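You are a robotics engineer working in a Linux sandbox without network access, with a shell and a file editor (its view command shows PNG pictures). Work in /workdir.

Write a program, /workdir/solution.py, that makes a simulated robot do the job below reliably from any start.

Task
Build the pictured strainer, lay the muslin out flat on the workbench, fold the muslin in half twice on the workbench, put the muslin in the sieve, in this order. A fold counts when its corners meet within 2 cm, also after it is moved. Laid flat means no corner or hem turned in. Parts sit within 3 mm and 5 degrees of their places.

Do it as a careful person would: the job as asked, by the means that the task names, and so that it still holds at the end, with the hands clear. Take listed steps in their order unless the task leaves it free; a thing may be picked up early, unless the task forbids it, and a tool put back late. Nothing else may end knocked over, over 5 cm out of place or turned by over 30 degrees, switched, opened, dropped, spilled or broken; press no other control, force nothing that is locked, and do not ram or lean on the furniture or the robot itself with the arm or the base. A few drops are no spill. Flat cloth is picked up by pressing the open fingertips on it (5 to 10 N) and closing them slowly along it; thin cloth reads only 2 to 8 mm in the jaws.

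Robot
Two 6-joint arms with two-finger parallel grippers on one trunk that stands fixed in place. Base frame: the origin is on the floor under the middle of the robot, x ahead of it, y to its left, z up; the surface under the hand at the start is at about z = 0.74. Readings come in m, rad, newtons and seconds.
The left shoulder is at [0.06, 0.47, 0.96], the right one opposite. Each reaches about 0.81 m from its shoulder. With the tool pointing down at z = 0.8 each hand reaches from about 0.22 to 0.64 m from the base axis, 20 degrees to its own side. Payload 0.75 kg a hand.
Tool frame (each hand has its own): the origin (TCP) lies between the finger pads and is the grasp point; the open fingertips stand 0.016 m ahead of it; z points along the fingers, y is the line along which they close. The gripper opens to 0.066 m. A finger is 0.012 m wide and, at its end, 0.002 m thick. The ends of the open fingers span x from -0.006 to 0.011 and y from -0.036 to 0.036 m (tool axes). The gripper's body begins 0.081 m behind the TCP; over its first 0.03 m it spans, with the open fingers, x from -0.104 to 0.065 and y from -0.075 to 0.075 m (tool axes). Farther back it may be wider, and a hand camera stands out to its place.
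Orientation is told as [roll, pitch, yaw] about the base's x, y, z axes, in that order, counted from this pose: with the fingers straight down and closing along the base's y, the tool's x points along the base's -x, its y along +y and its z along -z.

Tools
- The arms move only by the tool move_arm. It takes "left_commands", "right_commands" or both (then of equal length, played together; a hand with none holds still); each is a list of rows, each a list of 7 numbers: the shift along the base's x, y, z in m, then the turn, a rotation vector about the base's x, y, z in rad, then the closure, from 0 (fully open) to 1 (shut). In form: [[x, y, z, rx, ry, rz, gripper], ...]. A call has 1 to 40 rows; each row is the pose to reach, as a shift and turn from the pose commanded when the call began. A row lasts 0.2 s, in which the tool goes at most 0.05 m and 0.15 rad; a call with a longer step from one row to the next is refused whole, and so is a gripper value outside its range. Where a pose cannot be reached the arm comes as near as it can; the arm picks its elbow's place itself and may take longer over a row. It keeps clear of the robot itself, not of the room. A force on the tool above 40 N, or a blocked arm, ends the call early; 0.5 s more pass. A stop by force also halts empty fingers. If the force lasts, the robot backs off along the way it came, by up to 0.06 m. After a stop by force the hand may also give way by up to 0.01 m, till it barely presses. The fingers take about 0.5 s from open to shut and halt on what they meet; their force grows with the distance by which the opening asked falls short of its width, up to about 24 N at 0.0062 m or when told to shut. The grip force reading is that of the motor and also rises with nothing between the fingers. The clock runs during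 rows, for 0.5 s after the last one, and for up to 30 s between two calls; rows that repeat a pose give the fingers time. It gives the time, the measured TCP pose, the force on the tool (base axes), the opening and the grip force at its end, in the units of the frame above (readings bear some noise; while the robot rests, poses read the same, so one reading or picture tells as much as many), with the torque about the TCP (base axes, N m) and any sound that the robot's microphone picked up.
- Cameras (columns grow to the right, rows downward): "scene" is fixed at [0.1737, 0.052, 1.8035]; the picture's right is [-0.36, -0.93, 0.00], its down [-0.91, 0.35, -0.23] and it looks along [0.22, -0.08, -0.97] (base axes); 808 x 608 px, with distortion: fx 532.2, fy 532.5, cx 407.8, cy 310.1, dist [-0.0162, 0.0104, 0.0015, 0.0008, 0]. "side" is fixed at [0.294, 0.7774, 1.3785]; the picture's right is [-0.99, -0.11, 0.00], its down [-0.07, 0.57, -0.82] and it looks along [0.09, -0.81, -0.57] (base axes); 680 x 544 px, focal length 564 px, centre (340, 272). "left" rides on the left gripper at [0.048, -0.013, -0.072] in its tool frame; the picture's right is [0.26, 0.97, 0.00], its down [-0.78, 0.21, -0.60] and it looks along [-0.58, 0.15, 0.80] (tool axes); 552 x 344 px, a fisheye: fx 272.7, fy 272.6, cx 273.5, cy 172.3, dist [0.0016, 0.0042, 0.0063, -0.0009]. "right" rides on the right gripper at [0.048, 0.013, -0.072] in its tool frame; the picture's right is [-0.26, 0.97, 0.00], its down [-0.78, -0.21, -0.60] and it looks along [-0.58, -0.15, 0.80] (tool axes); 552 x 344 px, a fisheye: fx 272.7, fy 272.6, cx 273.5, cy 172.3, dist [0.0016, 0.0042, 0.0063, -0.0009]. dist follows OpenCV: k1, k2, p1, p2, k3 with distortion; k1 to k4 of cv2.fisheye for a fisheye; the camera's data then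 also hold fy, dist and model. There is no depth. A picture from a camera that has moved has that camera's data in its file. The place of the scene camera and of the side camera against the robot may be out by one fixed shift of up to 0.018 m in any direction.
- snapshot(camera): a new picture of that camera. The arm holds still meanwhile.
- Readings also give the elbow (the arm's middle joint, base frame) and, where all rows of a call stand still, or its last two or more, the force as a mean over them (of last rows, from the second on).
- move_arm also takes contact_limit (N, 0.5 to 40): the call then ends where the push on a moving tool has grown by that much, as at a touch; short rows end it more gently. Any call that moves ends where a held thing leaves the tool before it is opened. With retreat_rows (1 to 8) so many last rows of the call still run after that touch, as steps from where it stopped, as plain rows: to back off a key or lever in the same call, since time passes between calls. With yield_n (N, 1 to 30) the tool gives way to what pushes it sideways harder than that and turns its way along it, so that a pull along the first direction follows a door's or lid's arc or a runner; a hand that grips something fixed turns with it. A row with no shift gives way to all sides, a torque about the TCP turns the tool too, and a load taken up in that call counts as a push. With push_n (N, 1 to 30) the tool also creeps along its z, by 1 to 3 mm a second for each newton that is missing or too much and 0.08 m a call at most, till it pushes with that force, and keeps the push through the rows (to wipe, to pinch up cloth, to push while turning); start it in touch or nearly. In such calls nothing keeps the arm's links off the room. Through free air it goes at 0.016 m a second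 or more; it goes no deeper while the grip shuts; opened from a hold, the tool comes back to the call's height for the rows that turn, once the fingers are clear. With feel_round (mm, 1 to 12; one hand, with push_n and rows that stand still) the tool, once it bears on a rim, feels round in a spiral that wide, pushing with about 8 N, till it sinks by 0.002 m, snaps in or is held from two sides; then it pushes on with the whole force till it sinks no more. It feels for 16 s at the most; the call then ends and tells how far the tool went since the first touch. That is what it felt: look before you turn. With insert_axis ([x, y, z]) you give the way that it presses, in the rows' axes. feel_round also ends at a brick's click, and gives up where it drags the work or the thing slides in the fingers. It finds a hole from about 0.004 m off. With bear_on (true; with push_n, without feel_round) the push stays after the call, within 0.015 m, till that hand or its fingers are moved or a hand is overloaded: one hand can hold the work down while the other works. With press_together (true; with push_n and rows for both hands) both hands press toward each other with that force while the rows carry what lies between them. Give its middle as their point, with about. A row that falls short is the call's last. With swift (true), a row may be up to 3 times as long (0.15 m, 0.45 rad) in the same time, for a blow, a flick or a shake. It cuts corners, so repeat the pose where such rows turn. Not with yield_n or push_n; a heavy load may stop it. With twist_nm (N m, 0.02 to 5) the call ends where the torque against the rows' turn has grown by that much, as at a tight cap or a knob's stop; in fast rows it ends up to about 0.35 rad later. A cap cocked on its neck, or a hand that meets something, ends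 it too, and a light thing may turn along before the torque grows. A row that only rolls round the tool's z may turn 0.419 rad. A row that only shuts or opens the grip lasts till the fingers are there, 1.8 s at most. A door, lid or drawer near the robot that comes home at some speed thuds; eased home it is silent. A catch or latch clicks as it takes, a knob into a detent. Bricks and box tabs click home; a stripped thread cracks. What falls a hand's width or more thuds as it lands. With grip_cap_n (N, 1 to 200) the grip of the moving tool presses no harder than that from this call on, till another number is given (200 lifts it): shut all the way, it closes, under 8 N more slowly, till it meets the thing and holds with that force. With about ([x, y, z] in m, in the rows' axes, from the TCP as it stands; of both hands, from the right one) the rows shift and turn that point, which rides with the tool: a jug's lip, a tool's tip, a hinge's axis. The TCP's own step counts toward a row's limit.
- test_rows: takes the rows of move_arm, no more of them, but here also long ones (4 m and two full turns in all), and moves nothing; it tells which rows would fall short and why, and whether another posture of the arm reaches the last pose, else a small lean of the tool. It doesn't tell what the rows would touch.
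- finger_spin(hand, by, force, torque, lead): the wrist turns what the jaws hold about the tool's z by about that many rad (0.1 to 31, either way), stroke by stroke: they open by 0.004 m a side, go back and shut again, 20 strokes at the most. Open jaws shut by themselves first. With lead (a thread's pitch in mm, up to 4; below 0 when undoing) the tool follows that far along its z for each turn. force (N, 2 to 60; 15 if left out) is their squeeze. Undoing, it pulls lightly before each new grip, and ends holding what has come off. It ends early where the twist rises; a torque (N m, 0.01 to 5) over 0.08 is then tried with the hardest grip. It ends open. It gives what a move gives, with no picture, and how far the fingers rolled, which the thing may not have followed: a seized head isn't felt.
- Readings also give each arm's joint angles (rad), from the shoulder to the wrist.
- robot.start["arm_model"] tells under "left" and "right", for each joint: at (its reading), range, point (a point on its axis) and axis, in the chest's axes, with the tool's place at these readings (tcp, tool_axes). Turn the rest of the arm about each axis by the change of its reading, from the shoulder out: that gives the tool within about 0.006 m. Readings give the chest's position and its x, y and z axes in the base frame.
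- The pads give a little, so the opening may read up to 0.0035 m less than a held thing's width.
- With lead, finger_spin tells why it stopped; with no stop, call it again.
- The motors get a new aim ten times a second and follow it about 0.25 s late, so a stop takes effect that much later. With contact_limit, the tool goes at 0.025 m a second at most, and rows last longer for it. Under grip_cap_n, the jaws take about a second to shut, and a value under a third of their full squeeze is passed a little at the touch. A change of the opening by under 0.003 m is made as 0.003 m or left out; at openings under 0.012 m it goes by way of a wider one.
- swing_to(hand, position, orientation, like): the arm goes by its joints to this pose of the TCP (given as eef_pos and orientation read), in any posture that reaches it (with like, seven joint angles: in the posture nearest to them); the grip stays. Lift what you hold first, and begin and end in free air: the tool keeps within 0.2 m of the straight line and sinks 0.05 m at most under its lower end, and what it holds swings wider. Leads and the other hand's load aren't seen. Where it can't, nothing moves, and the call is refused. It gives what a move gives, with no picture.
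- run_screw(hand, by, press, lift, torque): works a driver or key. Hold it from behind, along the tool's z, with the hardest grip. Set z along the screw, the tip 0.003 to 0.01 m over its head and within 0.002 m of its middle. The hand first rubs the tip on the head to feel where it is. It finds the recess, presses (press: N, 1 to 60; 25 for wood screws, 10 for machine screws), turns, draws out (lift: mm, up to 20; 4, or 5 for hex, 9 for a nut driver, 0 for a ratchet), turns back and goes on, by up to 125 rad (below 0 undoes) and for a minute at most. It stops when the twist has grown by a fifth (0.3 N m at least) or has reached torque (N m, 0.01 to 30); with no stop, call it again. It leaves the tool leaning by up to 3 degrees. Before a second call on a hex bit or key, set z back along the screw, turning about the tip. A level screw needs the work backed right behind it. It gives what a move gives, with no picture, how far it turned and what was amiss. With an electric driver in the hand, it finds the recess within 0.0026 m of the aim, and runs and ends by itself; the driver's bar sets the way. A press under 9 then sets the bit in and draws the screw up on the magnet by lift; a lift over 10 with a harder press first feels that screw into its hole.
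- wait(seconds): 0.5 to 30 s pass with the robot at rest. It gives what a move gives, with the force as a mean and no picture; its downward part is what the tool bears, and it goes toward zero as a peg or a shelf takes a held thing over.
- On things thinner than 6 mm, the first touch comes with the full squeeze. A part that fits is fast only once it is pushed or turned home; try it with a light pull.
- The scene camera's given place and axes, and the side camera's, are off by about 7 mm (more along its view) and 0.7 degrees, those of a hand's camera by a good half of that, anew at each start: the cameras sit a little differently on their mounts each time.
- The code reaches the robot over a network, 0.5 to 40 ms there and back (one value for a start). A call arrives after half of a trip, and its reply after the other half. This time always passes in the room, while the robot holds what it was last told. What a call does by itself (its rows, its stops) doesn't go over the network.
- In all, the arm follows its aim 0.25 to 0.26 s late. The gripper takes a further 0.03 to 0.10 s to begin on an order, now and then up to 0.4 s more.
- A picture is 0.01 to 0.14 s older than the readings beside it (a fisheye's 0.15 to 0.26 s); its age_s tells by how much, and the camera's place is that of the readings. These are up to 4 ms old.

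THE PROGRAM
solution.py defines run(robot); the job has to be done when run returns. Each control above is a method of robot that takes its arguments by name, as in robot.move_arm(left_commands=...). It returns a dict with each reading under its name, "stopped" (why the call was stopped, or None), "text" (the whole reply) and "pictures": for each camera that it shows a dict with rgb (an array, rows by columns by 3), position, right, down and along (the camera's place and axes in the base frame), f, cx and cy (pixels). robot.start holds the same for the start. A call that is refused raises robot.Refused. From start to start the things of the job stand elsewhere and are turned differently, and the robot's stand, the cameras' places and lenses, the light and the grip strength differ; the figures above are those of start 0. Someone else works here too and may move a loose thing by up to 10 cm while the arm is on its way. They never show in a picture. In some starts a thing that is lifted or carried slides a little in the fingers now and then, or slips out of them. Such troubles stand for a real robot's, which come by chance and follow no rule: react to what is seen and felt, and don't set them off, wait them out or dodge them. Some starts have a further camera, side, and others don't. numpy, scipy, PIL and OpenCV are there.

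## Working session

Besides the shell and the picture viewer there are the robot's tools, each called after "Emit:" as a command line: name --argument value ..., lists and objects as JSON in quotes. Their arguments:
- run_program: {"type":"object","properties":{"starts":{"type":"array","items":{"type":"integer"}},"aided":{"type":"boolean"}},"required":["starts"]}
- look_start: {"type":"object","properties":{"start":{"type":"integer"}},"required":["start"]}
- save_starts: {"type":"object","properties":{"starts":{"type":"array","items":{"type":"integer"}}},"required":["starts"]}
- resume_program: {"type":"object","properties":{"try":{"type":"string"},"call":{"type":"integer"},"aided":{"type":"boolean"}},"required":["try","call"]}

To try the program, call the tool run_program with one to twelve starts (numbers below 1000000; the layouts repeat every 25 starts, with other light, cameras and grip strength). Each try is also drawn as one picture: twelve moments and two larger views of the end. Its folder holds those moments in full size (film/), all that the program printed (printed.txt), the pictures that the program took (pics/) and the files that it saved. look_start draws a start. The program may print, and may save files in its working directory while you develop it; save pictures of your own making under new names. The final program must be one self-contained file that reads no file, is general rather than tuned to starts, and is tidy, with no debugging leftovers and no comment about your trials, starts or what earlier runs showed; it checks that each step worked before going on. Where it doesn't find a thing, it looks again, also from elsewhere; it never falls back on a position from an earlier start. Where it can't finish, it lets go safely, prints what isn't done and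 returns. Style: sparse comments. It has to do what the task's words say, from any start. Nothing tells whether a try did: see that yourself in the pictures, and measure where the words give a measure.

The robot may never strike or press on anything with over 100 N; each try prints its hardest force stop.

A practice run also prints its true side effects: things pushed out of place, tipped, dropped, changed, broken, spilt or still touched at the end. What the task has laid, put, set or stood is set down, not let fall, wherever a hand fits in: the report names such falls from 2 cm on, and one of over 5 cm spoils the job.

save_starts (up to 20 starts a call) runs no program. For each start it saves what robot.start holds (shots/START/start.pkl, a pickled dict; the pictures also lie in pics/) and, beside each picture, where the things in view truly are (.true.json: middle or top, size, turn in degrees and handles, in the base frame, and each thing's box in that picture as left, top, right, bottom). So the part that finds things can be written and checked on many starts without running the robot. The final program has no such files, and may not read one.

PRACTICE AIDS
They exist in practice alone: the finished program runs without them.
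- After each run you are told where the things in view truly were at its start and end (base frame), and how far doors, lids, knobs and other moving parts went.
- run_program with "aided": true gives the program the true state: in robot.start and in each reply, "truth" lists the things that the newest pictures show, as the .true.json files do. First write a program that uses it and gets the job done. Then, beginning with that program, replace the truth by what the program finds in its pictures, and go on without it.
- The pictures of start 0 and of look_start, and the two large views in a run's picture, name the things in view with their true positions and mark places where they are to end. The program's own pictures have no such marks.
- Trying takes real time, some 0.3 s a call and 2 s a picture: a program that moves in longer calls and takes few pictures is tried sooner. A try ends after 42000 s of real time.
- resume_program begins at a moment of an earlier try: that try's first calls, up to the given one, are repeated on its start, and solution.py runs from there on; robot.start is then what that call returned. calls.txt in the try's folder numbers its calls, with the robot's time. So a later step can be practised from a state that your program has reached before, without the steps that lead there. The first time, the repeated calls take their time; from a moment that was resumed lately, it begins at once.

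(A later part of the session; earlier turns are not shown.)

```bash
cd /workdir && cat src/dev.py src/reach.py
```

```text
import pickle, os
np.set_printoptions(linewidth=200, suppress=True, precision=4)
LOG=[]
KNOWN={}
def print(*a):
    with open('log.txt','a') as f: f.write(' '.join(str(x) for x in a)+'\n')
def note_truth(T):
    legs=[t for t in T if t['name']=='bamboo leg']
    if legs: KNOWN['legs']=legs
    KNOWN.update({t['name']:t for t in T[::-1]})
_look=Rig.look
def look(self,arm=None,tag=''):
    name=arm.name if arm else 'scene'
    r=self.robot.snapshot(camera=name);T=r.get('truth') or []
    if not KNOWN: note_truth(self.robot.start.get('truth') or [])
    note_truth(T)
    view=View(r['pictures'][name])
    if arm: view.pose=arm.pose@arm.mount
    elif self.scene_pose is not None: view.pose=self.scene_pose
    import sys
    tag=tag or sys._getframe(1).f_code.co_name
    LOG.append(1);view.number=len(LOG);view.truth=T
    state={a.name:dict(pose=a.pose,q=a.q,errors=a.errors,mount=a.mount,width=a.width) for a in self.arms}
    pickle.dump((name,tag,dict(r['pictures'][name],pose=view.pose,state=state,calls=CALLS[0]),T),open('snap%03d.pkl'%len(LOG),'wb'))
    return view
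Rig.look=look
def side(rig,tag=''):
    try: r=rig.robot.snapshot(camera='side')
    except rig.robot.Refused: return
    LOG.append(1);pickle.dump(('side',tag,r['pictures']['side'],r.get('truth') or []),open('snap%03d.pkl'%len(LOG),'wb'))
CALLS=[0]
_take=Rig.take
def take(self,reply):
    self.clock=reply['clock']
    import re,sys
    where=[]
    fr=sys._getframe(1)
    while fr: where.append(fr.f_code.co_name);fr=fr.f_back
    where='<'.join(w for w in where if w not in('send','play','move','go','travel','run','<module>'))[:28]
    if reply['stopped']: print('   STOP',round(reply['clock'],1),where,reply['stopped'][8:52])
    for m in re.findall(r'(\w+) hand out of reach[^(]*\(([^)]*)',reply['text']): 
        if reply['clock']>DEV.get('short',0)+3: print('   SHORT',round(reply['clock'],1),where,m[0],m[1][:30])
        DEV['short']=reply['clock']
    return _take(self,reply)
Rig.take=take
def save_state(job,name='state.pkl'):
    pickle.dump(dict(arms={a.name:(a.errors,a.mount,a.nominal) for a in job.rig.arms},scene=job.rig.scene_pose,stand=job.stand,board=job.board,known=KNOWN),open(name,'wb'))
def load_state(job,name):
    d=pickle.load(open(name,'rb'))
    for a in job.rig.arms: a.errors,a.mount,a.nominal=d['arms'][a.name]
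    job.rig.scene_pose,job.stand,job.board=d['scene'],d['stand'],d['board'];KNOWN.update(d['known'])
def true_stand():
    s=KNOWN['drip stand'];return level([*s['centre'][:2],np.radians(s['yaw']+90)],BOARD)
def dev_leg(b,view,corner):
    if 'legs' not in KNOWN: return ''
    S=true_stand();want=np.array([corner[0]*.0875,corner[1]*.0875,SOCKET_FLOOR+LEG/2])
    d,t=min(((apply(inv(S),t['centre'])-want,t['tilt']) for t in KNOWN['legs']),key=lambda x:norm(x[0]))
    return 'TRUE',(d*1000).round(1),t
def dev_sieve(b,view):
    t=[t for t in view.truth if t['name']=='sieve' and 'centre' in t]
    if not t: return ''
    t=t[0];S=true_stand()
    return 'TRUE',(apply(inv(S),t['centre'])*1000).round(1),t['tilt'],wrap(t['yaw']-KNOWN['drip stand']['yaw'],90),t['foot_top_z']

def start_no():
    import re
    return int(re.search(r'start(\d+)',os.getcwd())[1])
def quick(job):
    name=f'/workdir/states/{start_no()}.pkl'
    if os.path.exists(name): load_state(job,name);job.park()
    else: job.calibrate();save_state(job)
def mus():
    m=KNOWN['muslin'];return np.array(m['own_corners']),m.get('lies_open')
def true_corners(f):
    G=f.job.stand@inv(true_stand());c=apply(G,mus()[0]);c[:,2]=mus()[0][:,2];return c
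def try_build(job):
    job.calibrate();save_state(job)
    b=Builder(job)
    try: b.legs();b.sieve()
    except Failure as e:
        print('FAIL',e);job.rig.jaws({a:0.06 for a in job.rig.arms});job.park()
    save_state(job,'built.pkl')
    print('end',job.rig.clock)
def mm(x): return np.round(np.asarray(x)*1000).astype(int)

import itertools
DEV=dict(away=0,sieve=0,tries=22,aside=0.064,track=[(.05,.048),(.1,.042),(.135,.032)],jut=.032,bite=.02,edge=0,on=0,thin=0.00115,beyond=0.002)
def ordered(f,box):
    c=true_corners(f);ways=[np.roll(c[::d],k,0) for d in (1,-1) for k in range(4)]
    return min(ways,key=lambda x:np.sum(np.minimum(norm(x[:,:2]-box),.15)))
def dev_pinch(f,grasps,how):
    for arm in grasps: f.rig.look(arm,'pinched')
    c=true_corners(f);name=[n+str(w.index(how)) for n,w in (('H',AT_HEM),('T',TOP_LAYER),('B',BOTH_LAYERS)) if how in w][0]
    print('  pinch',name,*[f'{a.name[0]}{a.width*1000:.1f} t{np.sort(mm(norm(c-a.tip)))[0]} s{np.degrees(f.grips[a].skew):.0f}' for a,(T,e) in grasps.items()],'#',len(LOG))
def dev_hang(f):
    f.rig.look(None,'hang');side(f.rig,'hang');c=true_corners(f);out=[]
    for a in f.rig.arms:
        i=np.argmin(norm(c-a.tip));b=min([(i+1)%4,(i-1)%4],key=lambda m:c[m,2]);out.append(norm(c[b]-a.tip))
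    print('  hang',mm(out),'f',*[round(float(np.dot(a.force[:2],f.leftward))) for a in f.rig.arms])
def dev_state(f,patch,box,flaws):
    if f.rig.clock>DEV.get('limit',1e9): raise Failure('time')
    if patch.area<.5*SIDE**2: return print('state',round(f.rig.clock),mus()[1],'#',len(LOG))
    c=ordered(f,box);d=norm(c[:,:2]-box-.004*unit(box.mean(0)-box))
    print('state',round(f.rig.clock),mus()[1],*[f'{mm(x)}/{mm(y)}z{mm(p[2]-BENCH)}' for x,y,p in zip(flaws,d,c)],'at',mm(f.local(box[0])-f.local(f.home)),'#',len(LOG))
def dev_half(f,hem,flaws):
    c=true_corners(f);low=c[np.argsort(c[:,2])[:2]];low=low[np.argsort(-low[:,1])];o=f.local(f.home);wide=norm(hem[1]-hem[0])>.2
    print('  half',mm(flaws),'seen',mm(f.local(hem[:2])-o).ravel(),'off',mm(f.local(low[:,:2])-f.local(hem[:1+wide])).ravel(),'#',len(LOG))
    if wide: DEV['low']=[int(np.argmin(norm(c-p))) for p in low]
def dev_tips(f,tag):
    f.rig.look(None,tag);c=true_corners(f);a,b=DEV.get('low',(0,1));d=(b-a)%4;c=c[[a,(a-d)%4,(b+d)%4,b]];loc=f.local(c[:,:2])
    if tag.endswith('1'): print(tag.upper(),round(f.rig.clock),'L',mm(loc[1]-loc[0]),'R',mm(loc[2]-loc[3]),'z',mm(c[:,2]-BENCH),'#',len(LOG))
    else: print(tag.upper(),round(f.rig.clock),mm(loc[0]-f.local(f.home if tag!='end' else f.job.stand[:2,3])),*mm(loc[1:]-loc[0]),'z',mm(c[:,2]-BENCH),'gap',mm(norm(loc[:,None]-loc).max()),mm(norm(c[:,None]-c).max()),'#',len(LOG))
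def trace_build(*a):
    with open('build.txt','a') as f: f.write(' '.join(str(x) for x in a)+'\n')
DEV_ASIDE=[0,0,0,0]
def resumed(robot,run='031'):
    old=pickle.load(open(f'/workdir/shots/{start_no()%25}/start.pkl','rb'))
    robot.start['pictures']=old['pictures']
    for k in old: robot.start.setdefault(k,old[k])
    job=Job(robot);load_state(job,f'/workdir/runs/{run}_start{start_no()}/built.pkl')
    f=Folder(job);job.rig.clock=0
    f.follow_strainer();f.home=f.choose_home();f.withdraw()
    return f
def measure(f,xy):
    arm=f.right;T=f.hands.stances({arm:f.wish(arm,xy,0.0)})[arm];f.visit({arm:shifted(T,0.03*UP)},grip=0.9);f.rig.go(arm,shifted(T,0.008*UP),step=0.015);z=[]
    for n in (5,15):
        f.rig.play({arm:[T]*3},forces={arm:[-0.7*n*UP,-n*UP,-n*UP]},dogged=True);z.append(round((arm.tip[2]-BENCH)*1000,1))
    f.rig.go(arm,shifted(T,0.03*UP),step=0.015,gain=0);return [float(x) for x in z]

def dev_held(f):
    for a in f.rig.arms: f.rig.look(a,'held')
    c=true_corners(f);B=f.bench[:3,:3]
    print('  held',*[a.name[0]+' '+' '.join(str(mm((p-a.tip)@B)) for p in c[np.argsort(c[:,2])] if norm(p-a.tip)<.07) for a in f.rig.arms])
def dev_inspect(f,box,ks,tag):
    ends={arm:Corner(box[k],unit(box.mean(0)-box[k] if len(ks)<2 else unit(box[k-1]-box[k])+unit(box[k-3]-box[k])),slant=arm.side*np.pi/4*(len(ks)>1)) for arm,k in ks.items()}
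    if not f.can_pinch(ends): return print('  no inspect')
    f.visit({arm:shifted(T,0.04*UP-0.02*at(T[:2,2],0.0)-0.017*e) for arm,(T,e) in f.grasps(ends,AT_HEM[0]).items()},grip=0.0)
    for arm in ends: f.rig.look(arm,tag)
    f.withdraw(*ends)
def dev_low(f,spot):
    a=f.left;f.rig.look(a,'low');p=apply(a.pose,[0,a.width/2,TIP]);print('  low',mm([*(f.local(p[:2])-spot),p[2]-BENCH]),'tips',*[mm([*(f.local(c[:2])-spot),c[2]-BENCH]) for c in true_corners(f)])
def dev_scooped(f):
    a=f.left;f.rig.look(a,'pinched');c=true_corners(f);B=f.bench[:3,:3]
    print('  scooped',round(a.width*1000,1),*[mm((p-a.tip)@B) for p in c],'#',len(LOG))


# The hand as boxes in the tool's frame: fingers, knuckles, rail, both camera mounts and wrist.
HAND_BOXES = np.array([[[-0.011, -0.024, -0.025], [0.011, 0.024, -0.005]], [[-0.022, -0.05, -0.081], [0.022, 0.05, -0.03]],
                       [[-0.037, -0.075, -0.115], [0.037, 0.075, -0.081]], [[0.0, -0.028, -0.1], [0.066, 0.028, -0.06]],
                       [[-0.108, -0.03, -0.14], [0.0, 0.03, -0.078]], [[-0.04, -0.045, -0.24], [0.04, 0.045, -0.115]]])
HAND_CORNERS = np.array([[box[i, 0], box[j, 1], box[k, 2]] for box in HAND_BOXES for i in (0, 1) for j in (0, 1) for k in (0, 1)])


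def tilted(yaw, tilt):
    """Orientations with the fingers turned by yaw about the vertical and then swung out by the level vector tilt."""
    yaw, tilt = np.atleast_1d(yaw), np.atleast_2d(tilt)
    return rot(at(tilt[:, ::-1] * [1, -1], 0.0)) @ rot(yaw[:, None] * UP) @ DOWN


def yaw_and_tilt(T):
    tilt = unit(T[:2, 2]) * np.arccos(np.clip(-T[2, 2], -1, 1))
    return heading(DOWN @ tilted(0.0, tilt)[0].T @ -T[:3, 0]), tilt


def tip_of(T):
    return apply(T, [0, 0, TIP])


def rocked(T, e, angle):
    """T turned about its fingertips so that the finger on the side of e goes down."""
    R = rot(angle * np.cross(UP, e)) @ T[:3, :3]
    return frame(R, tip_of(T) - TIP * R[:, 2])


def span_at(height):
    """How far out from the shoulder the wrist gets at a height above it."""
    steep = HIGH[1] + KINK - 0.02
    drop = UPPER * np.cos(steep) - height
    hanging = UPPER * np.sin(steep) + np.sqrt(np.maximum(FORE ** 2 - drop ** 2, 0))
    return np.where(drop > 0.04, hanging, np.sqrt(np.maximum(0.596 ** 2 - height ** 2, 0)))


def gap_to(T, points):
    local = apply(inv(T), points[norm(points - T[:3, 3]) < 0.3])[:, None]
    beyond = np.maximum(HAND_BOXES[:, 0] - local, local - HAND_BOXES[:, 1])
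    return (norm(np.maximum(beyond, 0)) + np.minimum(beyond.max(-1), 0)).min(initial=1.0)


def clearance(T, points):
    """How far a hand stays from the bench, from the robot's own stand and from some points."""
    x, _, z = apply(T, HAND_CORNERS[8:]).T
    return min(gap_to(T, points), z.min() - BENCH + 0.004, np.maximum(x - 0.172, z - 0.89).min())


def forearms_gap(arms, poses):
    lines = [np.linspace(*arm.chain(arm.ik(T))[0][1:], 9) for arm, T in zip(arms, poses)]
    return min(gap_to(poses[0], lines[1]) - 0.04, gap_to(poses[1], lines[0]) - 0.04, norm(lines[0][:, None] - lines[1]).min() - 0.08)


def hand_gaps(first, second):
    """For all pairs of two hands' poses, the widest gap that a plane between them leaves."""
    line = second[0, :3, 3] - first[0, :3, 3]
    if norm(line[:2]) > 0.4:
        return np.ones((len(first), len(second)))
    turn, rise = (a.ravel() for a in np.meshgrid(heading(line) + np.arange(-0.9, 1, 0.3), np.arange(-0.9, 1, 0.225)))
    normals = at((toward(turn) * np.cos(rise)).T, np.sin(rise))
    a, b = (np.float32((HAND_CORNERS @ T[:, :3, :3].transpose(0, 2, 1) + T[:, None, :3, 3]) @ normals.T) for T in (first, second))
    return (b.min(1)[None] - a.max(1)[:, None]).max(-1)


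class Wish:
    """A place for the fingertips with the yaw and tilt that would suit best.

    With level the closing line stays level; work gives the poses that the hand will take there, which must be free too."""

    def __init__(self, tip, yaw, tilt, level=False, last=None, turns=(-1.2, 1.2), flip=False, work=lambda T: [T]):
        self.tip, self.yaw, self.tilt = tip, yaw, np.asarray(tilt, float)
        self.level, self.last, self.turns, self.flip, self.work = level, last, turns, flip, work


class Hands:
    """Leads the fingertips along paths, turning and leaning the hands as reach and obstacles demand."""

    def __init__(self, rig, obstacles):
        self.rig, self.obstacles = rig, obstacles

    def options(self, arm, wish):
        """Poses for a wish with their costs and shortfalls, the cheapest first."""
        bearing, tilt = arm.bearing(wish.tip), wish.tilt
        yaw = np.clip(wish.yaw, bearing - 2.75, bearing + 2.75)
        step = 0.1 if wish.level else 0.2
        yaws = yaw + step * np.arange(round(wish.turns[0] / step), round(wish.turns[1] / step) + 1)
        yaws = np.r_[yaws, [bearing] * int(yaws[0] < bearing < yaws[-1]), *[yaws + a for a in (-np.pi, np.pi) if wish.flip]]
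        yaws = yaws[np.abs(yaws - bearing) < 2.8]
        if wish.level:
            yaws, leans = (g.ravel() for g in np.meshgrid(yaws, np.arange(-0.95, 0.96, 0.05)))
            tilts = toward(yaws).T * leans[:, None]
        else:
            tilts = [lean * toward(bearing + np.arange(-1.2, 1.21, 0.2)).T for lean in np.arange(0.1, 1.7, 0.1)]
            tilts += [tilt + r * toward(np.arange(8) * np.pi / 4).T for r in (0.1, 0.25)]
            tilts = np.vstack([tilt, [0, 0], *tilts] + ([wish.last[1]] if wish.last else []))
            yaws, tilts = np.repeat(yaws, len(tilts)), np.tile(tilts, (len(yaws), 1))
        R = tilted(yaws, tilts)
        pads = wish.tip - TIP * R[:, :, 2] + 0.005 * np.abs(R[:, 2, :1]) * UP
        wrist = pads - R @ (PAD + [0, 0, HAND]) - arm.shoulder
        short = np.maximum(norm(wrist[:, :2]) - np.minimum(span_at(wrist[:, 2] - 0.035 * wish.level), span_at(wrist[:, 2]) - 0.012 * wish.level), 0)
        pads -= short[:, None] * at(unit(wrist[:, :2]), 0.0)
        cost = np.abs(wrap(yaws - yaw, np.pi)) + 0.6 * (np.abs(yaws - yaw) > np.pi / 2) + norm(tilts - tilt) + 100 * short + arm.awkward(R, pads)
        if wish.last:
            cost += 0.5 * np.abs(yaws - wish.last[0]) + 0.7 * norm(tilts - wish.last[1])
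        best = np.argsort(cost)[:400]
        poses = np.tile(np.eye(4), (len(best), 1, 1))
        poses[:, :3, :3], poses[:, :3, 3] = R[best], pads[best]
        return cost[best], poses, short[best]

    def stances(self, wishes, strict=False):
        """Poses for one or both hands that keep clear of things and of each other."""
        arms = self.rig.arms
        costs, poses, shorts = zip(*(self.options(arm, wishes[arm]) if arm in wishes else (np.zeros(1), arm.pose[None], np.zeros(1)) for arm in arms))
        gaps = hand_gaps(*poses)
        total, rooms = costs[0][:, None] + costs[1] + 200 * np.maximum(0.014 - gaps, 0), {}
        while True:
            pair = np.unravel_index(np.argmin(total), total.shape)
            chosen = [poses[0][pair[0]], poses[1][pair[1]]]
            if not np.isfinite(total[pair]):
                raise Failure('a place is out of reach')
            fresh = [k for k, arm in enumerate(arms) if arm in wishes and (arm, pair[k]) not in rooms]
            for k in fresh:
                work = wishes[arms[k]].work(chosen[k])
                room = rooms[arms[k], pair[k]] = min(min(clearance(T, self.obstacles), float(arms[k].reaches(T))) for T in work)
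                cost = 40 * max(0.012 - room, 0) + 300 * max(0.004 - room, 0) + 2 * (room <= 0) if arms[k].reaches(chosen[k]) else np.inf
                (total.T if k else total)[pair[k]] += cost
            if not fresh:
                if pair in rooms or len(rooms) > 900:
                    break
                rooms[pair] = forearms_gap(arms, chosen)
                total[pair] += 200 * max(0.012 - rooms[pair], 0)
        self.cost = total[pair]
        self.why = gaps[pair], [(shorts[k][pair[k]], rooms.get((arm, pair[k]))) for k, arm in enumerate(arms)]
        if strict and (gaps[pair] < 0.007 or any(shorts[k][pair[k]] > 0.003 or rooms.get((arm, pair[k]), 1) < 0.001 for k, arm in enumerate(arms))):
            raise Failure('a place is out of reach')
        return {arm: T for arm, T in zip(arms, chosen) if arm in wishes}

    def route(self, routes):
        """Each route lists places for the fingertips and ends in a pose; gives poses in which the hands turn evenly on the way."""
        places = {arm: np.array([arm.tip, *way, tip_of(T)]) for arm, (way, T) in routes.items()}
        marks = np.r_[0, np.cumsum(np.max([norm(np.diff(p, axis=0)) for p in places.values()], 0) + 1e-6)]
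        times = np.concatenate([[0]] + [np.linspace(a, b, int(np.ceil((b - a) / 0.04)) + 1)[1:] for a, b in zip(marks, marks[1:])])
        steps = [{arm: arm.pose for arm in routes}] + [{arm: T for arm, (_, T) in routes.items()}] * (len(times) - 1)

        def attitude(arm, T):
            yaw, tilt = yaw_and_tilt(T)
            return np.r_[arm.bearing(T[:3, 3]) + wrap(yaw - arm.bearing(T[:3, 3])), tilt]

        def swept(A, B):
            return [between(A, B, t) for t in (0, 0.35, 0.7)]

        def wish(arm, i, neighbour, careful):
            first, final, last = (attitude(arm, steps[k][arm]) for k in (0, -1, neighbour))
            now = first + np.clip(1.4 * times[i] / marks[-1] - 0.15, 0, 1) * (final - first)
            now += 0.6 * careful * (last - now)
            return Wish(np.array([np.interp(times[i], marks, c) for c in places[arm].T]), now[0], now[1:], last=(last[0], last[1:]),
                        work=lambda T: swept(T, steps[neighbour][arm]) if careful else [T])

        inner = range(1, len(times) - 1)
        for i in inner:
            steps[i] = self.stances({arm: wish(arm, i, i - 1, False) for arm in routes})
        for side in (1, -1):
            for i in inner[::-side]:
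                tight = {arm: min(clearance(T, self.obstacles) for T in swept(steps[i][arm], steps[i + side][arm])) < 0.002 for arm in routes}
                if any(tight.values()):
                    steps[i] = self.stances({arm: wish(arm, i, i + side, tight[arm]) for arm in routes})
        return {arm: [step[arm] for step in steps[1:]] for arm in routes}

    def travel(self, routes, step=0.04, **options):
        return self.rig.move(self.route(routes), step, **options)
```

```bash
cd /workdir && sed -n 255,322p src/fold.py; cat src/arm.py
```

```text
        print('  slide', len(places), mm(self.local(places[-1]) - self.local(start)), round(np.degrees(turn)), 'miss', mm(self.local(arm.tip[:2]) - self.local(places[-1])))
        self.rig.go(arm, shifted(way(T)[-1], 0.04 * UP), step=0.015, dogged=True, gain=0)
        self.withdraw(arm)

    def lead(self, tracks, way=None, step=0.035, **options):
        """Leads hands that hold cloth through places over the bench; at the end the cloth hangs, or runs along a way."""
        ends = self.hands.stances({arm: Wish(track[-1] + BENCH * UP, *self.grips[arm].attitude(way)) for arm, track in tracks.items()})
        self.hands.travel({arm: ([p + BENCH * UP for p in track[:-1]], ends[arm]) for arm, track in tracks.items()}, step, **options)
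        if not all(map(self.holds, tracks)):
            raise Slip

    def draw(self, starts, along, track, way=None, step=0.03):
        """Leads hands from their starts through steps along a direction and up."""
        self.lead({arm: [p + at(d * along, h) for d, h in track] for arm, p in starts.items()}, way, step)

    def hoist(self, places):
        """Lifts the held cloth to hang from some places, and lets it come to rest."""
        self.lead({arm: [at(arm.tip, max(arm.tip[2] - BENCH, 0.03)), at(0.6 * arm.tip + 0.4 * p, 0.7 * p[2]), p] for arm, p in places.items()}, rest=4)

    def put_down(self):
        """Draws whatever still hangs from a hand out over the bench toward home, and lets go."""
        arms, diagonal = [arm for arm in self.rig.arms if self.holds(arm)], unit(self.ahead - self.leftward)
        if any(arm.tip[2] > BENCH + 0.045 for arm in arms):
            arm, other = arms[-1], self.rig.other(arms[-1])
            self.rig.jaws({other: 0.04})
            self.withdraw(other)
            track = [arm.tip + 0.05 * UP] + [at(self.home + d * diagonal, BENCH + h) for d, h in ((0.24, 0.37), (0.24, 0.3), (0.04, 0.04))]
            self.hands.travel({arm: (track, self.hands.stances({arm: self.wish(arm, self.home + 0.022 * diagonal, 0.015)})[arm])}, 0.035)
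            arms = [arm]
        if arms:
            self.release(*arms)
        self.withdraw()


class Folder(Bench):
    def pair(self, first, second, hand):
        """Corners for the left and the right hand; hand is 1 if the cloth lies to the left of the edge between them."""
        return {self.left: first.slanted(hand * np.pi / 4), self.right: second.slanted(-hand * np.pi / 4)}

    def take_edge(self, corners, box=None, ways=AT_HEM):
        self.take(corners, ways, box)
        for grip in self.grips.values():
            grip.face(np.sign(corners[self.left].slant) * self.ahead)

    def stretch(self):
        """Draws the hanging cloth taut, moving the right hand out until it trails its command; gives the span to keep."""
        arm, start = self.right, self.right.pose
        room = min(self.local(arm.tip)[1] - self.END - 0.03, 0.36 - norm(self.left.tip - arm.tip))
        for d in np.arange(0.02, room, 0.02):
            self.rig.go(arm, shifted(start, at(-d * self.leftward, 0.0)), step=0.014, gain=0)
            lag = d + (arm.pose - start)[:2, 3] @ self.leftward
            DEV.setdefault('lags', []).append(int(mm(lag)))
            if not all(map(self.holds, self.rig.arms)):
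                raise Slip
            if lag > 0.006:
                break
        print('  stretch', DEV.pop('lags', ''), mm(norm(self.left.tip - arm.tip)))
        return norm(self.left.tip - arm.tip) - 0.004

    def lay(self):
        """Hangs the cloth from both hands and draws it out over the bench toward the robot; tells whether they held a hem."""
        first, length = at(self.home + 0.02 * self.ahead - 0.012 * self.leftward, 0.0), SIDE - 0.018
        far = max([length] + [d for d in length + np.arange(0, 0.07, 0.005) if norm(first[:2] + d * self.ahead - self.left.shoulder[:2]) < 0.8
                              and self.local(first)[0] + d < self.FAR - 0.03])
        top, across = first + at(far * self.ahead, length + 0.025), at(-self.leftward, 0.0)
        self.hoist({self.left: top, self.right: top + np.clip(norm(self.left.tip - self.right.tip), 0.19, 0.21) * across})
        span, short = self.stretch(), at(self.left.tip - top, 0.0)
        dev_hang(self)


HAND = 0.2
UPPER, FORE, KINK = np.hypot(0.06, 0.3), 0.3, np.arctan2(0.06, 0.3)
LOW = np.array([-2.9, -1.7, 0.45, -2.9, -1.7, -2.9])
HIGH = np.array([2.9, 1.19, 2.95, 2.9, 2.1, 2.9])
STICTION = np.array([3.0, 18.0, 7.0, 1.0, 4.0, 3.5]) * 1e-3
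STIFFNESS = np.array([60.0, 150.0, 330.0, 30.0, 60.0, 30.0])
PAD = np.array([0.0025, 0.0, 0.0])


def spin(axis, a):
    c, s = np.cos(a), np.sin(a)
    return np.array([[c, 0, s], [0, 1, 0], [-s, 0, c]] if axis == 1 else [[c, -s, 0], [s, c, 0], [0, 0, 1]])


def between(A, B, t):
    return frame(rot(t * rotvec(B[:3, :3] @ A[:3, :3].T)) @ A[:3, :3], A[:3, 3] + t * (B[:3, 3] - A[:3, 3]))


def apart(A, B):
    return norm(B[:3, 3] - A[:3, 3]), norm(rotvec(B[:3, :3] @ A[:3, :3].T))


def shifted(T, d):
    return frame(T[:3, :3], T[:3, 3] + d)


class Arm:
    """One arm's kinematics and state. Poses are those of the pads' middle, with the joints' errors taken out."""

    def __init__(self, name, start):
        self.name, self.side = name, 1 if name == 'left' else -1
        self.shoulder = np.array(start['arm_model'][name]['point'][1]) + start['chest position']
        self.errors = np.zeros(6)
        self.read(start)
        self.aim, self.synced = self.told, False
        self.bias, self.stiction, self.drag = np.array([0, 0.005, 0.002, 0, 0.001, 0]), STICTION.copy(), np.zeros(6)
        self.grip = float(np.clip(1 - self.width / GAPE, 0, 1))
        self.mount = self.nominal = inv(self.pose) @ View(start['pictures'][name]).pose

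    def read(self, reply):
        n, s = self.name, -self.side
        self.told = told = frame(Rotation.from_euler('xyz', reply[n + '_orientation']).as_matrix() @ DOWN, reply[n + '_eef_pos'])
        joints = np.array(reply[n + '_joint angles'])[[0, 1, 3, 4, 5, 6]] * [s, 1, 1, s, 1, s]
        self.q = self.ik(shifted(told, told[:3, :3] @ PAD), joints)
        if np.abs(self.q - joints).max() > 0.02:
            self.q = joints
        self.force = np.array(reply[n + '_force'])
        self.width = reply[n + '_width']

    def chain(self, q):
        """Shoulder, elbow and wrist points, and the tool's pose."""
        R = spin(2, q[0]) @ spin(1, q[1])
        elbow = self.shoulder + R @ [0.06, 0.0, 0.3]
        R = R @ spin(1, q[2])
        wrist = elbow + FORE * R[:, 2]
        R = R @ spin(2, q[3]) @ spin(1, q[4]) @ spin(2, q[5])
        return np.array([self.shoulder, elbow, wrist]), frame(R, wrist + R @ (PAD + [0, 0, HAND]))

    def fk(self, q):
        return self.chain(q)[1]

    def ik(self, T, near=None):
        near, most = (np.zeros(6), 2.3) if near is None else (near, np.pi / 2)
        w = apply(T, -PAD - [0, 0, HAND]) - self.shoulder
        bend = np.arccos(np.clip((w @ w - UPPER ** 2 - FORE ** 2) / (2 * UPPER * FORE), -1, 1))
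        lift = np.arctan2(np.hypot(w[0], w[1]), w[2]) - np.arctan2(FORE * np.sin(bend), UPPER + FORE * np.cos(bend))
        M = (spin(2, heading(w)) @ spin(1, lift + bend)).T @ T[:3, :3]
        pitch, roll = np.arccos(np.clip(M[2, 2], -1, 1)), np.arctan2(M[1, 2], M[0, 2])
        if abs(wrap(roll - near[3])) > most:
            pitch, roll = -pitch, roll + np.pi
        roll = near[3] + wrap(roll - near[3])
        twist = heading(((spin(2, roll) @ spin(1, pitch)).T @ M)[:, 0])
        return np.array([heading(w), lift - KINK, bend + KINK, roll, pitch, near[5] + wrap(twist - near[5])])

    def reaches(self, T, margin=0.0):
        q = self.ik(T) - self.errors
        return bool(np.all(q > LOW + margin) and np.all(q < HIGH - margin) and (q[4] > 0.3 or abs(np.sin(q[3]) * np.sin(q[4])) < 0.04))

    def awkward(self, R, p):
        """A cost for each of many poses: infinite out of range, and growing as the wrist straightens out of the arm's plane."""
        w = p - R @ (PAD + [0, 0, HAND]) - self.shoulder
        bend = np.arccos(np.clip((norm(w) ** 2 - UPPER ** 2 - FORE ** 2) / (2 * UPPER * FORE), -1, 1))
        lift = np.arctan2(norm(w[:, :2]), w[:, 2]) - np.arctan2(FORE * np.sin(bend), UPPER + FORE * np.cos(bend))
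        out = at(unit(w[:, :2]), 0.0)
        forearm = np.sin(lift + bend)[:, None] * out + np.cos(lift + bend)[:, None] * UP
        across = np.cross(UP, out)
        aside, under, along = (np.sum(R[:, :, 2] * axis, -1) for axis in (across, np.cross(across, forearm), forearm))
        pitch, roll = np.arccos(np.clip(along, -1, 1)), np.abs(np.arctan2(aside, under))
        fine = (lift - KINK - self.errors[1] < HIGH[1]) & (pitch < HIGH[4] - 0.1) & (((pitch > 0.38) & (roll < 1.9)) | (np.abs(aside) < 0.012))
        return np.where(fine, np.maximum(0.6 - pitch, 0) + 0.3 * np.maximum(roll - 0.8, 0), np.inf)

    @property
    def pose(self):
        return self.fk(self.q + self.errors)

    @property
    def p(self):
        return self.pose[:3, 3]

    @property
    def tip(self):
        return apply(self.pose, [0, 0, TIP])

    def sag(self, q):
        """How far the command must lead the joints against gravity."""
        joints, T = self.chain(q)
        out = np.hypot(*(np.vstack([joints, T[:3, 3]]) - self.shoulder)[:, :2].T)
        hand = 0.65 * out[2] + 0.35 * out[3]
        return -np.array([0, 0.032 * out[1] + 0.013 * out[2] + 0.04 * hand, 0.006 * out[2] + 0.018 * hand - 0.024 * out[1], 0, 0, 0])

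    def strain(self, q, force):
        """How far the command must lead the joints for the hand to push with a force."""
        torque = np.array([(self.fk(q + d) - self.fk(q))[:3, 3] @ force for d in np.eye(6) * 1e-6]) / 1e-6
        return torque / STIFFNESS

    def guess_aim(self, stuck):
        """After a stop or a row that fell short, the commanded pose can only be guessed from the joints."""
        C = self.fk(self.q + self.sag(self.q) + self.bias + stuck * self.stiction * self.drag)
        self.aim, self.synced = shifted(C, -C[:3, :3] @ PAD), False

    def commands(self, poses, forces=None):
        """What to command so that the hand passes through these poses; also the joints' last goals and directions."""
        q, drag, out = self.q, np.zeros(6), []
        lead = self.ik(shifted(self.aim, self.aim[:3, :3] @ PAD), q) - q - self.sag(q) - self.bias
        lead = np.clip(lead, -self.stiction, self.stiction)
        for k, T in enumerate(poses):
            goal = self.ik(T, q + self.errors) - self.errors
            ahead = goal if forces is None else self.ik(shifted(T, 0.002 * unit(forces[k] - 1e-6 * UP)), q + self.errors) - self.errors
            drag, q = np.where(np.abs(ahead - q) > 0.001, np.sign(ahead - q), drag), np.where(np.abs(goal - q) > 0.001, goal, q)
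            c = q + self.sag(q) + self.bias + np.where(drag == 0, lead, self.stiction * drag)
            C = self.fk(c if forces is None else c + self.strain(q, forces[k]))
            out.append(shifted(C, -C[:3, :3] @ PAD))
        return out, q, drag

    def row(self, T, grip):
        return np.r_[(T - self.aim)[:3, 3], rotvec(T[:3, :3] @ self.aim[:3, :3].T), grip].tolist()

    def learn(self, start, goal, drag, gain):
        """Updates the friction model from where the joints came to rest in free air."""
        miss = gain * np.clip(goal - self.q, -0.6 * STICTION - 0.002, 0.6 * STICTION + 0.002) * (drag != 0)
        turned = (drag * self.drag < 0) * np.where(np.abs(goal - start) < 0.06, 0.5, 0.3)
        self.stiction = np.clip(self.stiction + turned * drag * miss, 0.4 * STICTION, 1.7 * STICTION)
        self.bias = np.clip(self.bias + (1 - turned) * miss, -0.01 - STICTION, 0.01 + STICTION)

    def bearing(self, p):
        return heading(np.asarray(p)[:2] - self.shoulder[:2])

    def hold(self, tip, yaw=None, lean=0.0, most=1.3):
        """Pose with the fingertips at a point and the closing line level, leaning out no more than the reach needs."""
        yaw = self.bearing(tip) if yaw is None else yaw
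        out = 1.0 if abs(wrap(yaw - self.bearing(tip))) <= np.pi / 2 else -1.0
        for a in np.arange(lean, max(most, lean) + 0.001, 0.03):
            R = spin(2, yaw) @ spin(1, -out * a) @ DOWN
            T = frame(R, tip - TIP * R[:, 2])
            if self.reaches(T):
                break
        return T

    def body(self, q):
        """Balls that cover the arm and hand: middles and radii."""
        joints, T = self.chain(q)
        t = np.linspace(0, 1, 7)[:, None]
        hand = [[0, 0, 0], [0, 0, -0.05], [0, 0, -0.1], [0, 0, -0.15], [-0.08, 0, -0.1], [0.05, 0, -0.085],
                [0, 0.055, -0.1], [0, -0.055, -0.1]]
        balls = np.vstack([joints[0] + t * (joints[1] - joints[0]), joints[1] + t * (joints[2] - joints[1]), apply(T, hand)])
        return balls, np.array([0.06] * 7 + [0.045] * 7 + [0.02, 0.04, 0.055, 0.05, 0.04, 0.025, 0.03, 0.03])

    def hides(self, eye, points, q=None):
        """Which points the arm hides from an eye."""
        balls, radii = self.body(self.q + self.errors if q is None else q)
        ray = np.asarray(points) - eye
        t = np.clip((balls - eye) @ ray.T / np.sum(ray * ray, -1), 0, 1)
        return np.any(norm(eye + t[..., None] * ray - balls[:, None]) < radii[:, None], 0)


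class Rig:
    """Moves the arms and takes pictures."""

    def __init__(self, robot):
        self.robot = robot
        self.left, self.right = self.arms = Arm('left', robot.start), Arm('right', robot.start)
        self.scene_pose, self.halted = None, False

    def other(self, arm):
        return self.left if arm is self.right else self.right

    def take(self, reply):
        for arm in self.arms:
            arm.read(reply)
        return reply

    def play(self, plans, grips=None, forces=None, gain=0.8, **options):
        """Plays one pose a row for each arm in plans; grips and forces give its closures and pushes by row."""
        grips, forces = grips or {}, forces or {}
        aims = {arm: arm.commands(poses, forces.get(arm)) for arm, poses in plans.items()}
        starts = {arm: arm.q for arm in plans}
        reply = self.send({arm: list(zip(aims[arm][0], grips.get(arm, [arm.grip] * len(plans[arm])))) for arm in plans}, **options)
        for arm, (_, goal, drag) in aims.items():
            free = gain and arm not in forces and not self.halted
            if free and arm.synced:
                arm.learn(starts[arm], goal, drag, gain)
            arm.drag = np.where(drag == 0, arm.drag, drag)
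            if free and not arm.synced and np.all(drag[:3] != 0):
                arm.guess_aim(1.0)
        return reply

    def send(self, rows, dogged=False, swift=False):
        """Commands rows of pose and closure. It goes on after a row that falls short, and when dogged after a stop too."""
        done, count, mishaps = 0, len(next(iter(rows.values()))), 0
        while done < count:
            part, owners = {arm: [(arm.aim, arm.grip)] for arm in rows}, []
            for i in range(done, count):
                steps = [apart(part[arm][-1][0], rows[arm][i][0]) for arm in rows]
                n = int(np.ceil(max(max(d / 0.049, w / 0.147, 1e-3) for d, w in steps) / (3 if swift else 1)))
                if len(owners) + n > 40:
                    break
                for arm, way in part.items():
                    way += [(between(way[-1][0], rows[arm][i][0], j / n), rows[arm][i][1]) for j in range(1, n + 1)]
                owners += [i] * n
            commands = {arm.name + '_commands': [arm.row(*row) for row in way[1:]] for arm, way in part.items()}
            reply = self.take(self.robot.move_arm(**commands, **({'swift': True} if swift else {})))
            short = [arm for arm in rows if arm.name + ' hand out of reach' in reply['text']]
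            self.halted = bool(reply['stopped'] or short)
            row = self.halted and re.search(r'row (\d+)', reply['stopped'] or reply['text'].split('out of reach')[1])
            last = min(int(row[1]), len(owners)) if row else len(owners)
            for arm, way in part.items():
                arm.aim, arm.grip = way[last]
                if reply['stopped'] or arm in short:
                    arm.guess_aim(0.0 if reply['stopped'] else 0.5)
            done, mishaps = owners[last - 1] + 1, mishaps + self.halted
            if mishaps > 8 or (reply['stopped'] and not dogged):
                break
        return reply

    def allows(self, arm, poses):
        """Whether the robot would follow these poses, which it doesn't where it comes too near itself."""
        rows = [arm.row(T, arm.grip) for T in arm.commands(poses)[0]]
        return 'would fall short' not in self.robot.test_rows(**{arm.name + '_commands': rows})['text']

    def swing(self, arm, T):
        """Goes to a pose by an absolute command, so that the commanded pose is known again."""
        aim = arm.commands([T])[0][0]
        q = arm.ik(T) * [-arm.side, 1, 1, -arm.side, 1, -arm.side]
        angles = Rotation.from_matrix(aim[:3, :3] @ DOWN).as_euler('xyz')
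        self.take(self.robot.swing_to(hand=arm.name, position=aim[:3, 3].tolist(), orientation=angles.tolist(),
                                      like=np.insert(q, 2, 0.0).tolist()))
        arm.aim, arm.synced = aim, True

    def press(self, goals, newtons, rows=3):
        """Pushes straight down with hands that bear on something at about these poses."""
        forces = -UP * np.linspace(0, newtons, rows + 1)[1:, None]
        return self.play({arm: [T] * rows for arm, T in goals.items()}, forces={arm: forces for arm in goals})

    def move(self, paths, step=0.04, grip=None, rest=0, **options):
        """Leads each arm in paths through its poses; the arms pass them together and ease into the last."""
        paths = {arm: [arm.pose, *poses] for arm, poses in paths.items()}
        count = len(next(iter(paths.values())))
        spans = [max(max(d / step, w / max(0.125, 3 * step - 0.02), 1e-6) for d, w in (apart(*p[i:i + 2]) for p in paths.values()))
                 for i in range(count - 1)]
        marks = np.r_[0, np.cumsum(spans)]
        ease = [e for e in (0.5, 0.12) if e < 0.7 * marks[-1] and e * step > 0.002]
        top = marks[-1] - (ease[0] if ease else 0)
        times = [*np.linspace(0, top, int(np.ceil(top)) + 1)[1:], *(marks[-1] - np.array([*ease[1:], 0] if ease else []))]
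        times += [marks[-1]] * rest
        index = np.clip(np.searchsorted(marks, times) - 1, 0, count - 2)
        plans = {arm: [between(p[i], p[i + 1], (t - marks[i]) / spans[i]) for i, t in zip(index, times)]
                 for arm, p in paths.items()}
        return self.play(plans, None if grip is None else {arm: [grip] * len(times) for arm in plans}, **options)

    def go(self, arm, *poses, **options):
        return self.move({arm: poses}, **options)

    def ease_down(self, arm, goal):
        """Comes down to a pose so that every joint arrives turning as it would on the further way down."""
        q = arm.ik(goal, arm.q)
        turn = arm.ik(shifted(goal, -0.012 * UP), q) - q
        turn += np.where(turn < -1e-4, -0.007, 0.007)
        return self.play({arm: [arm.fk(q - turn * t) for t in (1, 1, 1, 0.8, 0.6, 0.4, 0.25, 0.13, 0.05, 0)]}, gain=0.55)

    def settle(self, goals, within=0.001, tries=3):
        """Corrects what is left between the hands and their goals."""
        for _ in range(tries):
            off = {arm: [T] for arm, T in goals.items() if apart(arm.pose, T)[0] > within or apart(arm.pose, T)[1] > 12 * within}
            if not off:
                break
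            self.move(off)

    def jaws(self, widths, rows=1, **options):
        """Opens or shuts hands to these widths, evenly over so many rows."""
        ramps = {arm: np.linspace(arm.grip, np.clip(1 - w / GAPE, 0, 1), rows + 1)[1:] for arm, w in widths.items()}
        return self.send({arm: [(arm.aim, g) for g in ramp] for arm, ramp in ramps.items()}, **options)

    def wait(self, seconds):
        return self.take(self.robot.wait(seconds=seconds))

    def look(self, arm=None):
        """A picture from a hand's camera or the scene camera, with the camera's calibrated pose."""
        name = arm.name if arm else 'scene'
        view = View(self.robot.snapshot(camera=name)['pictures'][name])
        if arm:
            view.pose = arm.pose @ arm.mount
        elif self.scene_pose is not None:
            view.pose = self.scene_pose
        return view
```

```bash
cd /workdir && cat smoke.py flib.py; sed -n 1,60p mock3.py; cat cl.sh bl.sh rl.sh; ls runs | tail -15; df -h . | tail -1
```

```text
# runs the cloth pipeline on recorded pictures (by tag) with mock kinematics, to catch exceptions
from flib import *
import random,traceback,collections
os.makedirs('/tmp/mock_start0',exist_ok=True);os.chdir('/tmp/mock_start0')
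run=sys.argv[1];f=folder(run);pool=collections.defaultdict(list)
for r in sys.argv[1:]:
    for v in snaps(r,[':']): pool[v.cam,v.tag].append(v);pool[v.cam,None].append(v)
alias={'folded':'strip'};cnt=collections.Counter()
def look(self,arm=None,tag=''):
    cam=arm.name if arm else 'scene';tag=tag or sys._getframe(1).f_code.co_name;fr=sys._getframe(2)
    if tag=='folded' and not pool[cam,tag]: tag='strip' if fr.f_locals['width']>.2 else 'packet'
    L=pool[cam,tag] or pool[cam,None];v=L[cnt[cam,tag]%len(L)];cnt[cam,tag]+=1;LOG.append(1)
    if isinstance(v.truth,dict): v.truth=list(v.truth.values())
    note_truth(v.truth);return v
Rig.look=look;side=lambda *a:0;f.rig.allows=lambda *a:True
OUT=[];print=lambda *a:OUT.append(' '.join(map(str,a)))
Job_=Job;job=f.job;job.calibrate=job.park;Job=lambda r:job;Builder.legs=Builder.sieve=lambda s:None
run_(job.rig.robot)
P(' '.join(o.split()[0] if not o.startswith(('FAIL','SLIP')) else '\n'+o[:300]+'\n' for o in OUT))
# offline Folder from a run's built.pkl
import sys,os,pickle,glob,json,numpy as np
P=print
from sheet import sheet
_src=open('/workdir/mock.py').read()
exec(open('/workdir/solution.py').read().replace('def run(robot)','def run_(robot)'))
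exec(_src[_src.index('class Mock'):_src.index('robot=Mock()')])
print=P
def folder(run):
    global n;n=int(run.split("start")[1])%25
    job=Job(Mock());load_state(job,f'/workdir/runs/{run}/built.pkl');f=Folder(job);f.G=job.stand@inv(true_stand());return f
def snaps(run,tags):
    for n in sorted(glob.glob(f'/workdir/runs/{run}/snap*.pkl')):
        cam,tag,pic,T=pickle.load(open(n,'rb'))
        if any(t in cam+':'+tag for t in tags):
            v=View(pic);v.pose=pic.get('pose',v.pose);v.truth={t['name']:t for t in T[::-1]};v.number=int(n[-7:-4]);v.tag=tag;v.cam=cam;v.state=pic.get('state');yield v
def tc(f,v):
    m=np.array(v.truth['muslin']['own_corners']);c=apply(f.G,m);c[:,2]=m[:,2];return c
def sync(f,v):
    s=v.truth.get('drip stand') or v.truth.get('sieve')
    if s and 'centre' in s: f.job.stand=f.G@level([*s['centre'][:2],np.radians(s['yaw']+90)],BOARD)
# kinematic test of the cloth pipeline on all layouts with synthetic silhouettes
import sys,os,pickle,glob,json,time,numpy as np
src=open('/workdir/mock.py').read();P=print
exec(open('/workdir/solution.py').read().replace('def run(robot)','def run_(robot)'))
exec(src[src.index('class Mock'):src.index('robot=Mock()')])
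os.makedirs('/tmp/mock_start0',exist_ok=True);os.chdir('/tmp/mock_start0')
for name in [k for k in list(globals()) if k.startswith('dev_')]: globals()[name]=lambda *a,**k:None
Rig.look=lambda *a,**k:None
Bench.close_up=lambda *a,**k:None
def poly(f,pts):
    m=np.zeros(f.plan.shape,np.uint8);cv2.fillPoly(m,[np.int32(f.plan.cell(f.home+np.array(pts)@[-f.leftward,f.ahead]))],1);return Patch(f.plan,m>0,1.0-m)
def rect(f,a,b): return poly(f,[[0,0],[a,0],[a,b],[0,b]])
REC=[]
_send=Rig.play
def play(self,plans,*a,**k):
    fr=sys._getframe(1)
    while fr.f_code.co_name in('move','go','travel','lead'): fr=fr.f_back
    who=fr.f_code.co_name+('<'+fr.f_back.f_code.co_name if fr.f_code.co_name in('visit','draw','hoist') else '')
    N=len(next(iter(plans.values())));out={}
    for i in range(N):
        Ts=[plans[x][i] if x in plans else x.pose for x in self.arms];g=hand_gaps(Ts[0][None],Ts[1][None])[0,0]
        if g<.004: out['gap']=min(out.get('gap',(9,)),(round(g*1000),i,N))
        for x,T in zip(self.arms,Ts):
            if x not in plans: continue
            X,_,Z=apply(T,HAND_CORNERS[8:]).T;q=x.ik(T)
            for key,v in (('obs',gap_to(T,OBS)),('stand',np.maximum(X-.147,Z-.89).min()),('bench',Z.min()-BENCH+.004)):
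                if v<0: out[x.name[0]+key]=min(out.get(x.name[0]+key,(9,)),(round(v*1000),i,N))
            for j in np.flatnonzero((q<LOW-.02)|(q>HIGH+.03)): out[x.name[0]+'q%d'%j]=(i,N)
            if i and abs(wrap(q[3]-x.ik(plans[x][i-1])[3],np.pi))>.6: out[x.name[0]+'sing']=(i,N)
    if out: REC.append(who+' '+' '.join(k+str(v).replace(' ','') for k,v in out.items()))
    return _send(self,plans,*a,**k)
def stage(name,fn):
    REC.clear()
    try: fn();r=''
    except (Failure,Slip) as e:
        import traceback;r=repr(e)[:7]+'@'+traceback.extract_tb(e.__traceback__)[-2].name
    if r or REC: P(f'\n  {name}:{r}',' | '.join(REC),end='')
for n in map(int,sys.argv[1:]):
    robot=Mock();job=Job(robot);T={t['name']:t for t in json.load(open(f'/workdir/shots/{n}/pics/000_scene.true.json'))['things']};S=T['drip stand']
    job.stand=level([*S['centre'][:2],wrap(np.radians(S['yaw']),np.pi/2)],BOARD);job.board=job.stand@BOARD_FROM_STAND;job.rig.scene_pose=View(robot.start['pictures']['scene']).pose
    job.stand=job.stand@level([*eval(os.environ.get("SH","0,0")),0]);Rig.play=_send;job.park();f=Folder(job);OBS=f.hands.obstacles;Rig.play=play;t0=time.time()
    P(n,mm(f.local(f.home)),end='');flat_=rect(f,SIDE,SIDE);box=flat_.square(f.leftward-f.ahead);Bench.silhouette=lambda *a:flat_
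    def fs():
        if sys._getframe(1).f_code.co_name=='make_room': P(' room',end='');job.stand=job.stand@level([.045,.045,0]);f.hands.obstacles=f.obstacles()
    f.follow_strainer=fs;OBS=OBS[OBS[:,2]>BENCH+.1];f.make_room();OBS=f.hands.obstacles
    flat_=rect(f,SIDE,SIDE);box=flat_.square(f.leftward-f.ahead);f.withdraw()
    exec(open('/workdir/mock3_stages.py').read())
    P(f' t{time.time()-t0:.0f}')
#!/bin/bash
r=$1; shift
for s in "$@"; do echo "== $s"; grep -vE "STOP|SHORT" /workdir/runs/${r}_start$s/log.txt | sed -E 's/np.int64//g; s/ +/ /g; s/\[ /[/g; s/ (l|r) w([0-9.]+) h[0-9]+//g; s/tip\[([0-9]+) [0-9]+\]/t\1/g; s/\[True, True\]//; s/ drag//; s/ # /#/; s/^ //' | tr '\n' ';' | sed 's/;state/\nS/g'; echo; done
#!/bin/bash
for d in /workdir/runs/$1_*; do echo -n "${d##*start}:"; sed 's/[][]/ /g' $d/build.txt | awk '/^corner/{printf " |%s%s ",substr($4,1,1),$5} /hover/{printf "h"} /probe/{printf "P%.0f",$4} /felt/{printf "f%.0f",$4} /caged/{printf "c%.0f",$3} /^  seen/{printf "s%.2f ",$2} /down/{printf "d%.0f",$4} /planted/{printf " ok%.1f",$2} /^sieve/{printf " |S"} /^relocate/{printf " R"} /watch/{printf "w"} / end/{s=$0;gsub(/array|TRUE|[(),\047]/,"",s);gsub(/ +/," ",s);printf "\n   %s",s}'; echo; grep -h "FAIL\|STOP" $d/log.txt | head -3; done
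#!/bin/bash
cd /workdir; d=$(ls -d runs/*_start* | sort | tail -1); date +%H:%M; echo $d; cat $d/log.txt | cut -c1-170; python3 tags.py ${2:-5} ${3:-.7} ${d#runs/} ${1:-right:,left:,fold2,jut,end,side:}
054_start3
055_start3
056_start3
057_start25
057_start26
057_start27
057_start31
057_start34
057_start37
057_start40
057_start41
057_start42
057_start43
057_start45
057_start47
/dev/vda        252G   15G   68G  18% /
```

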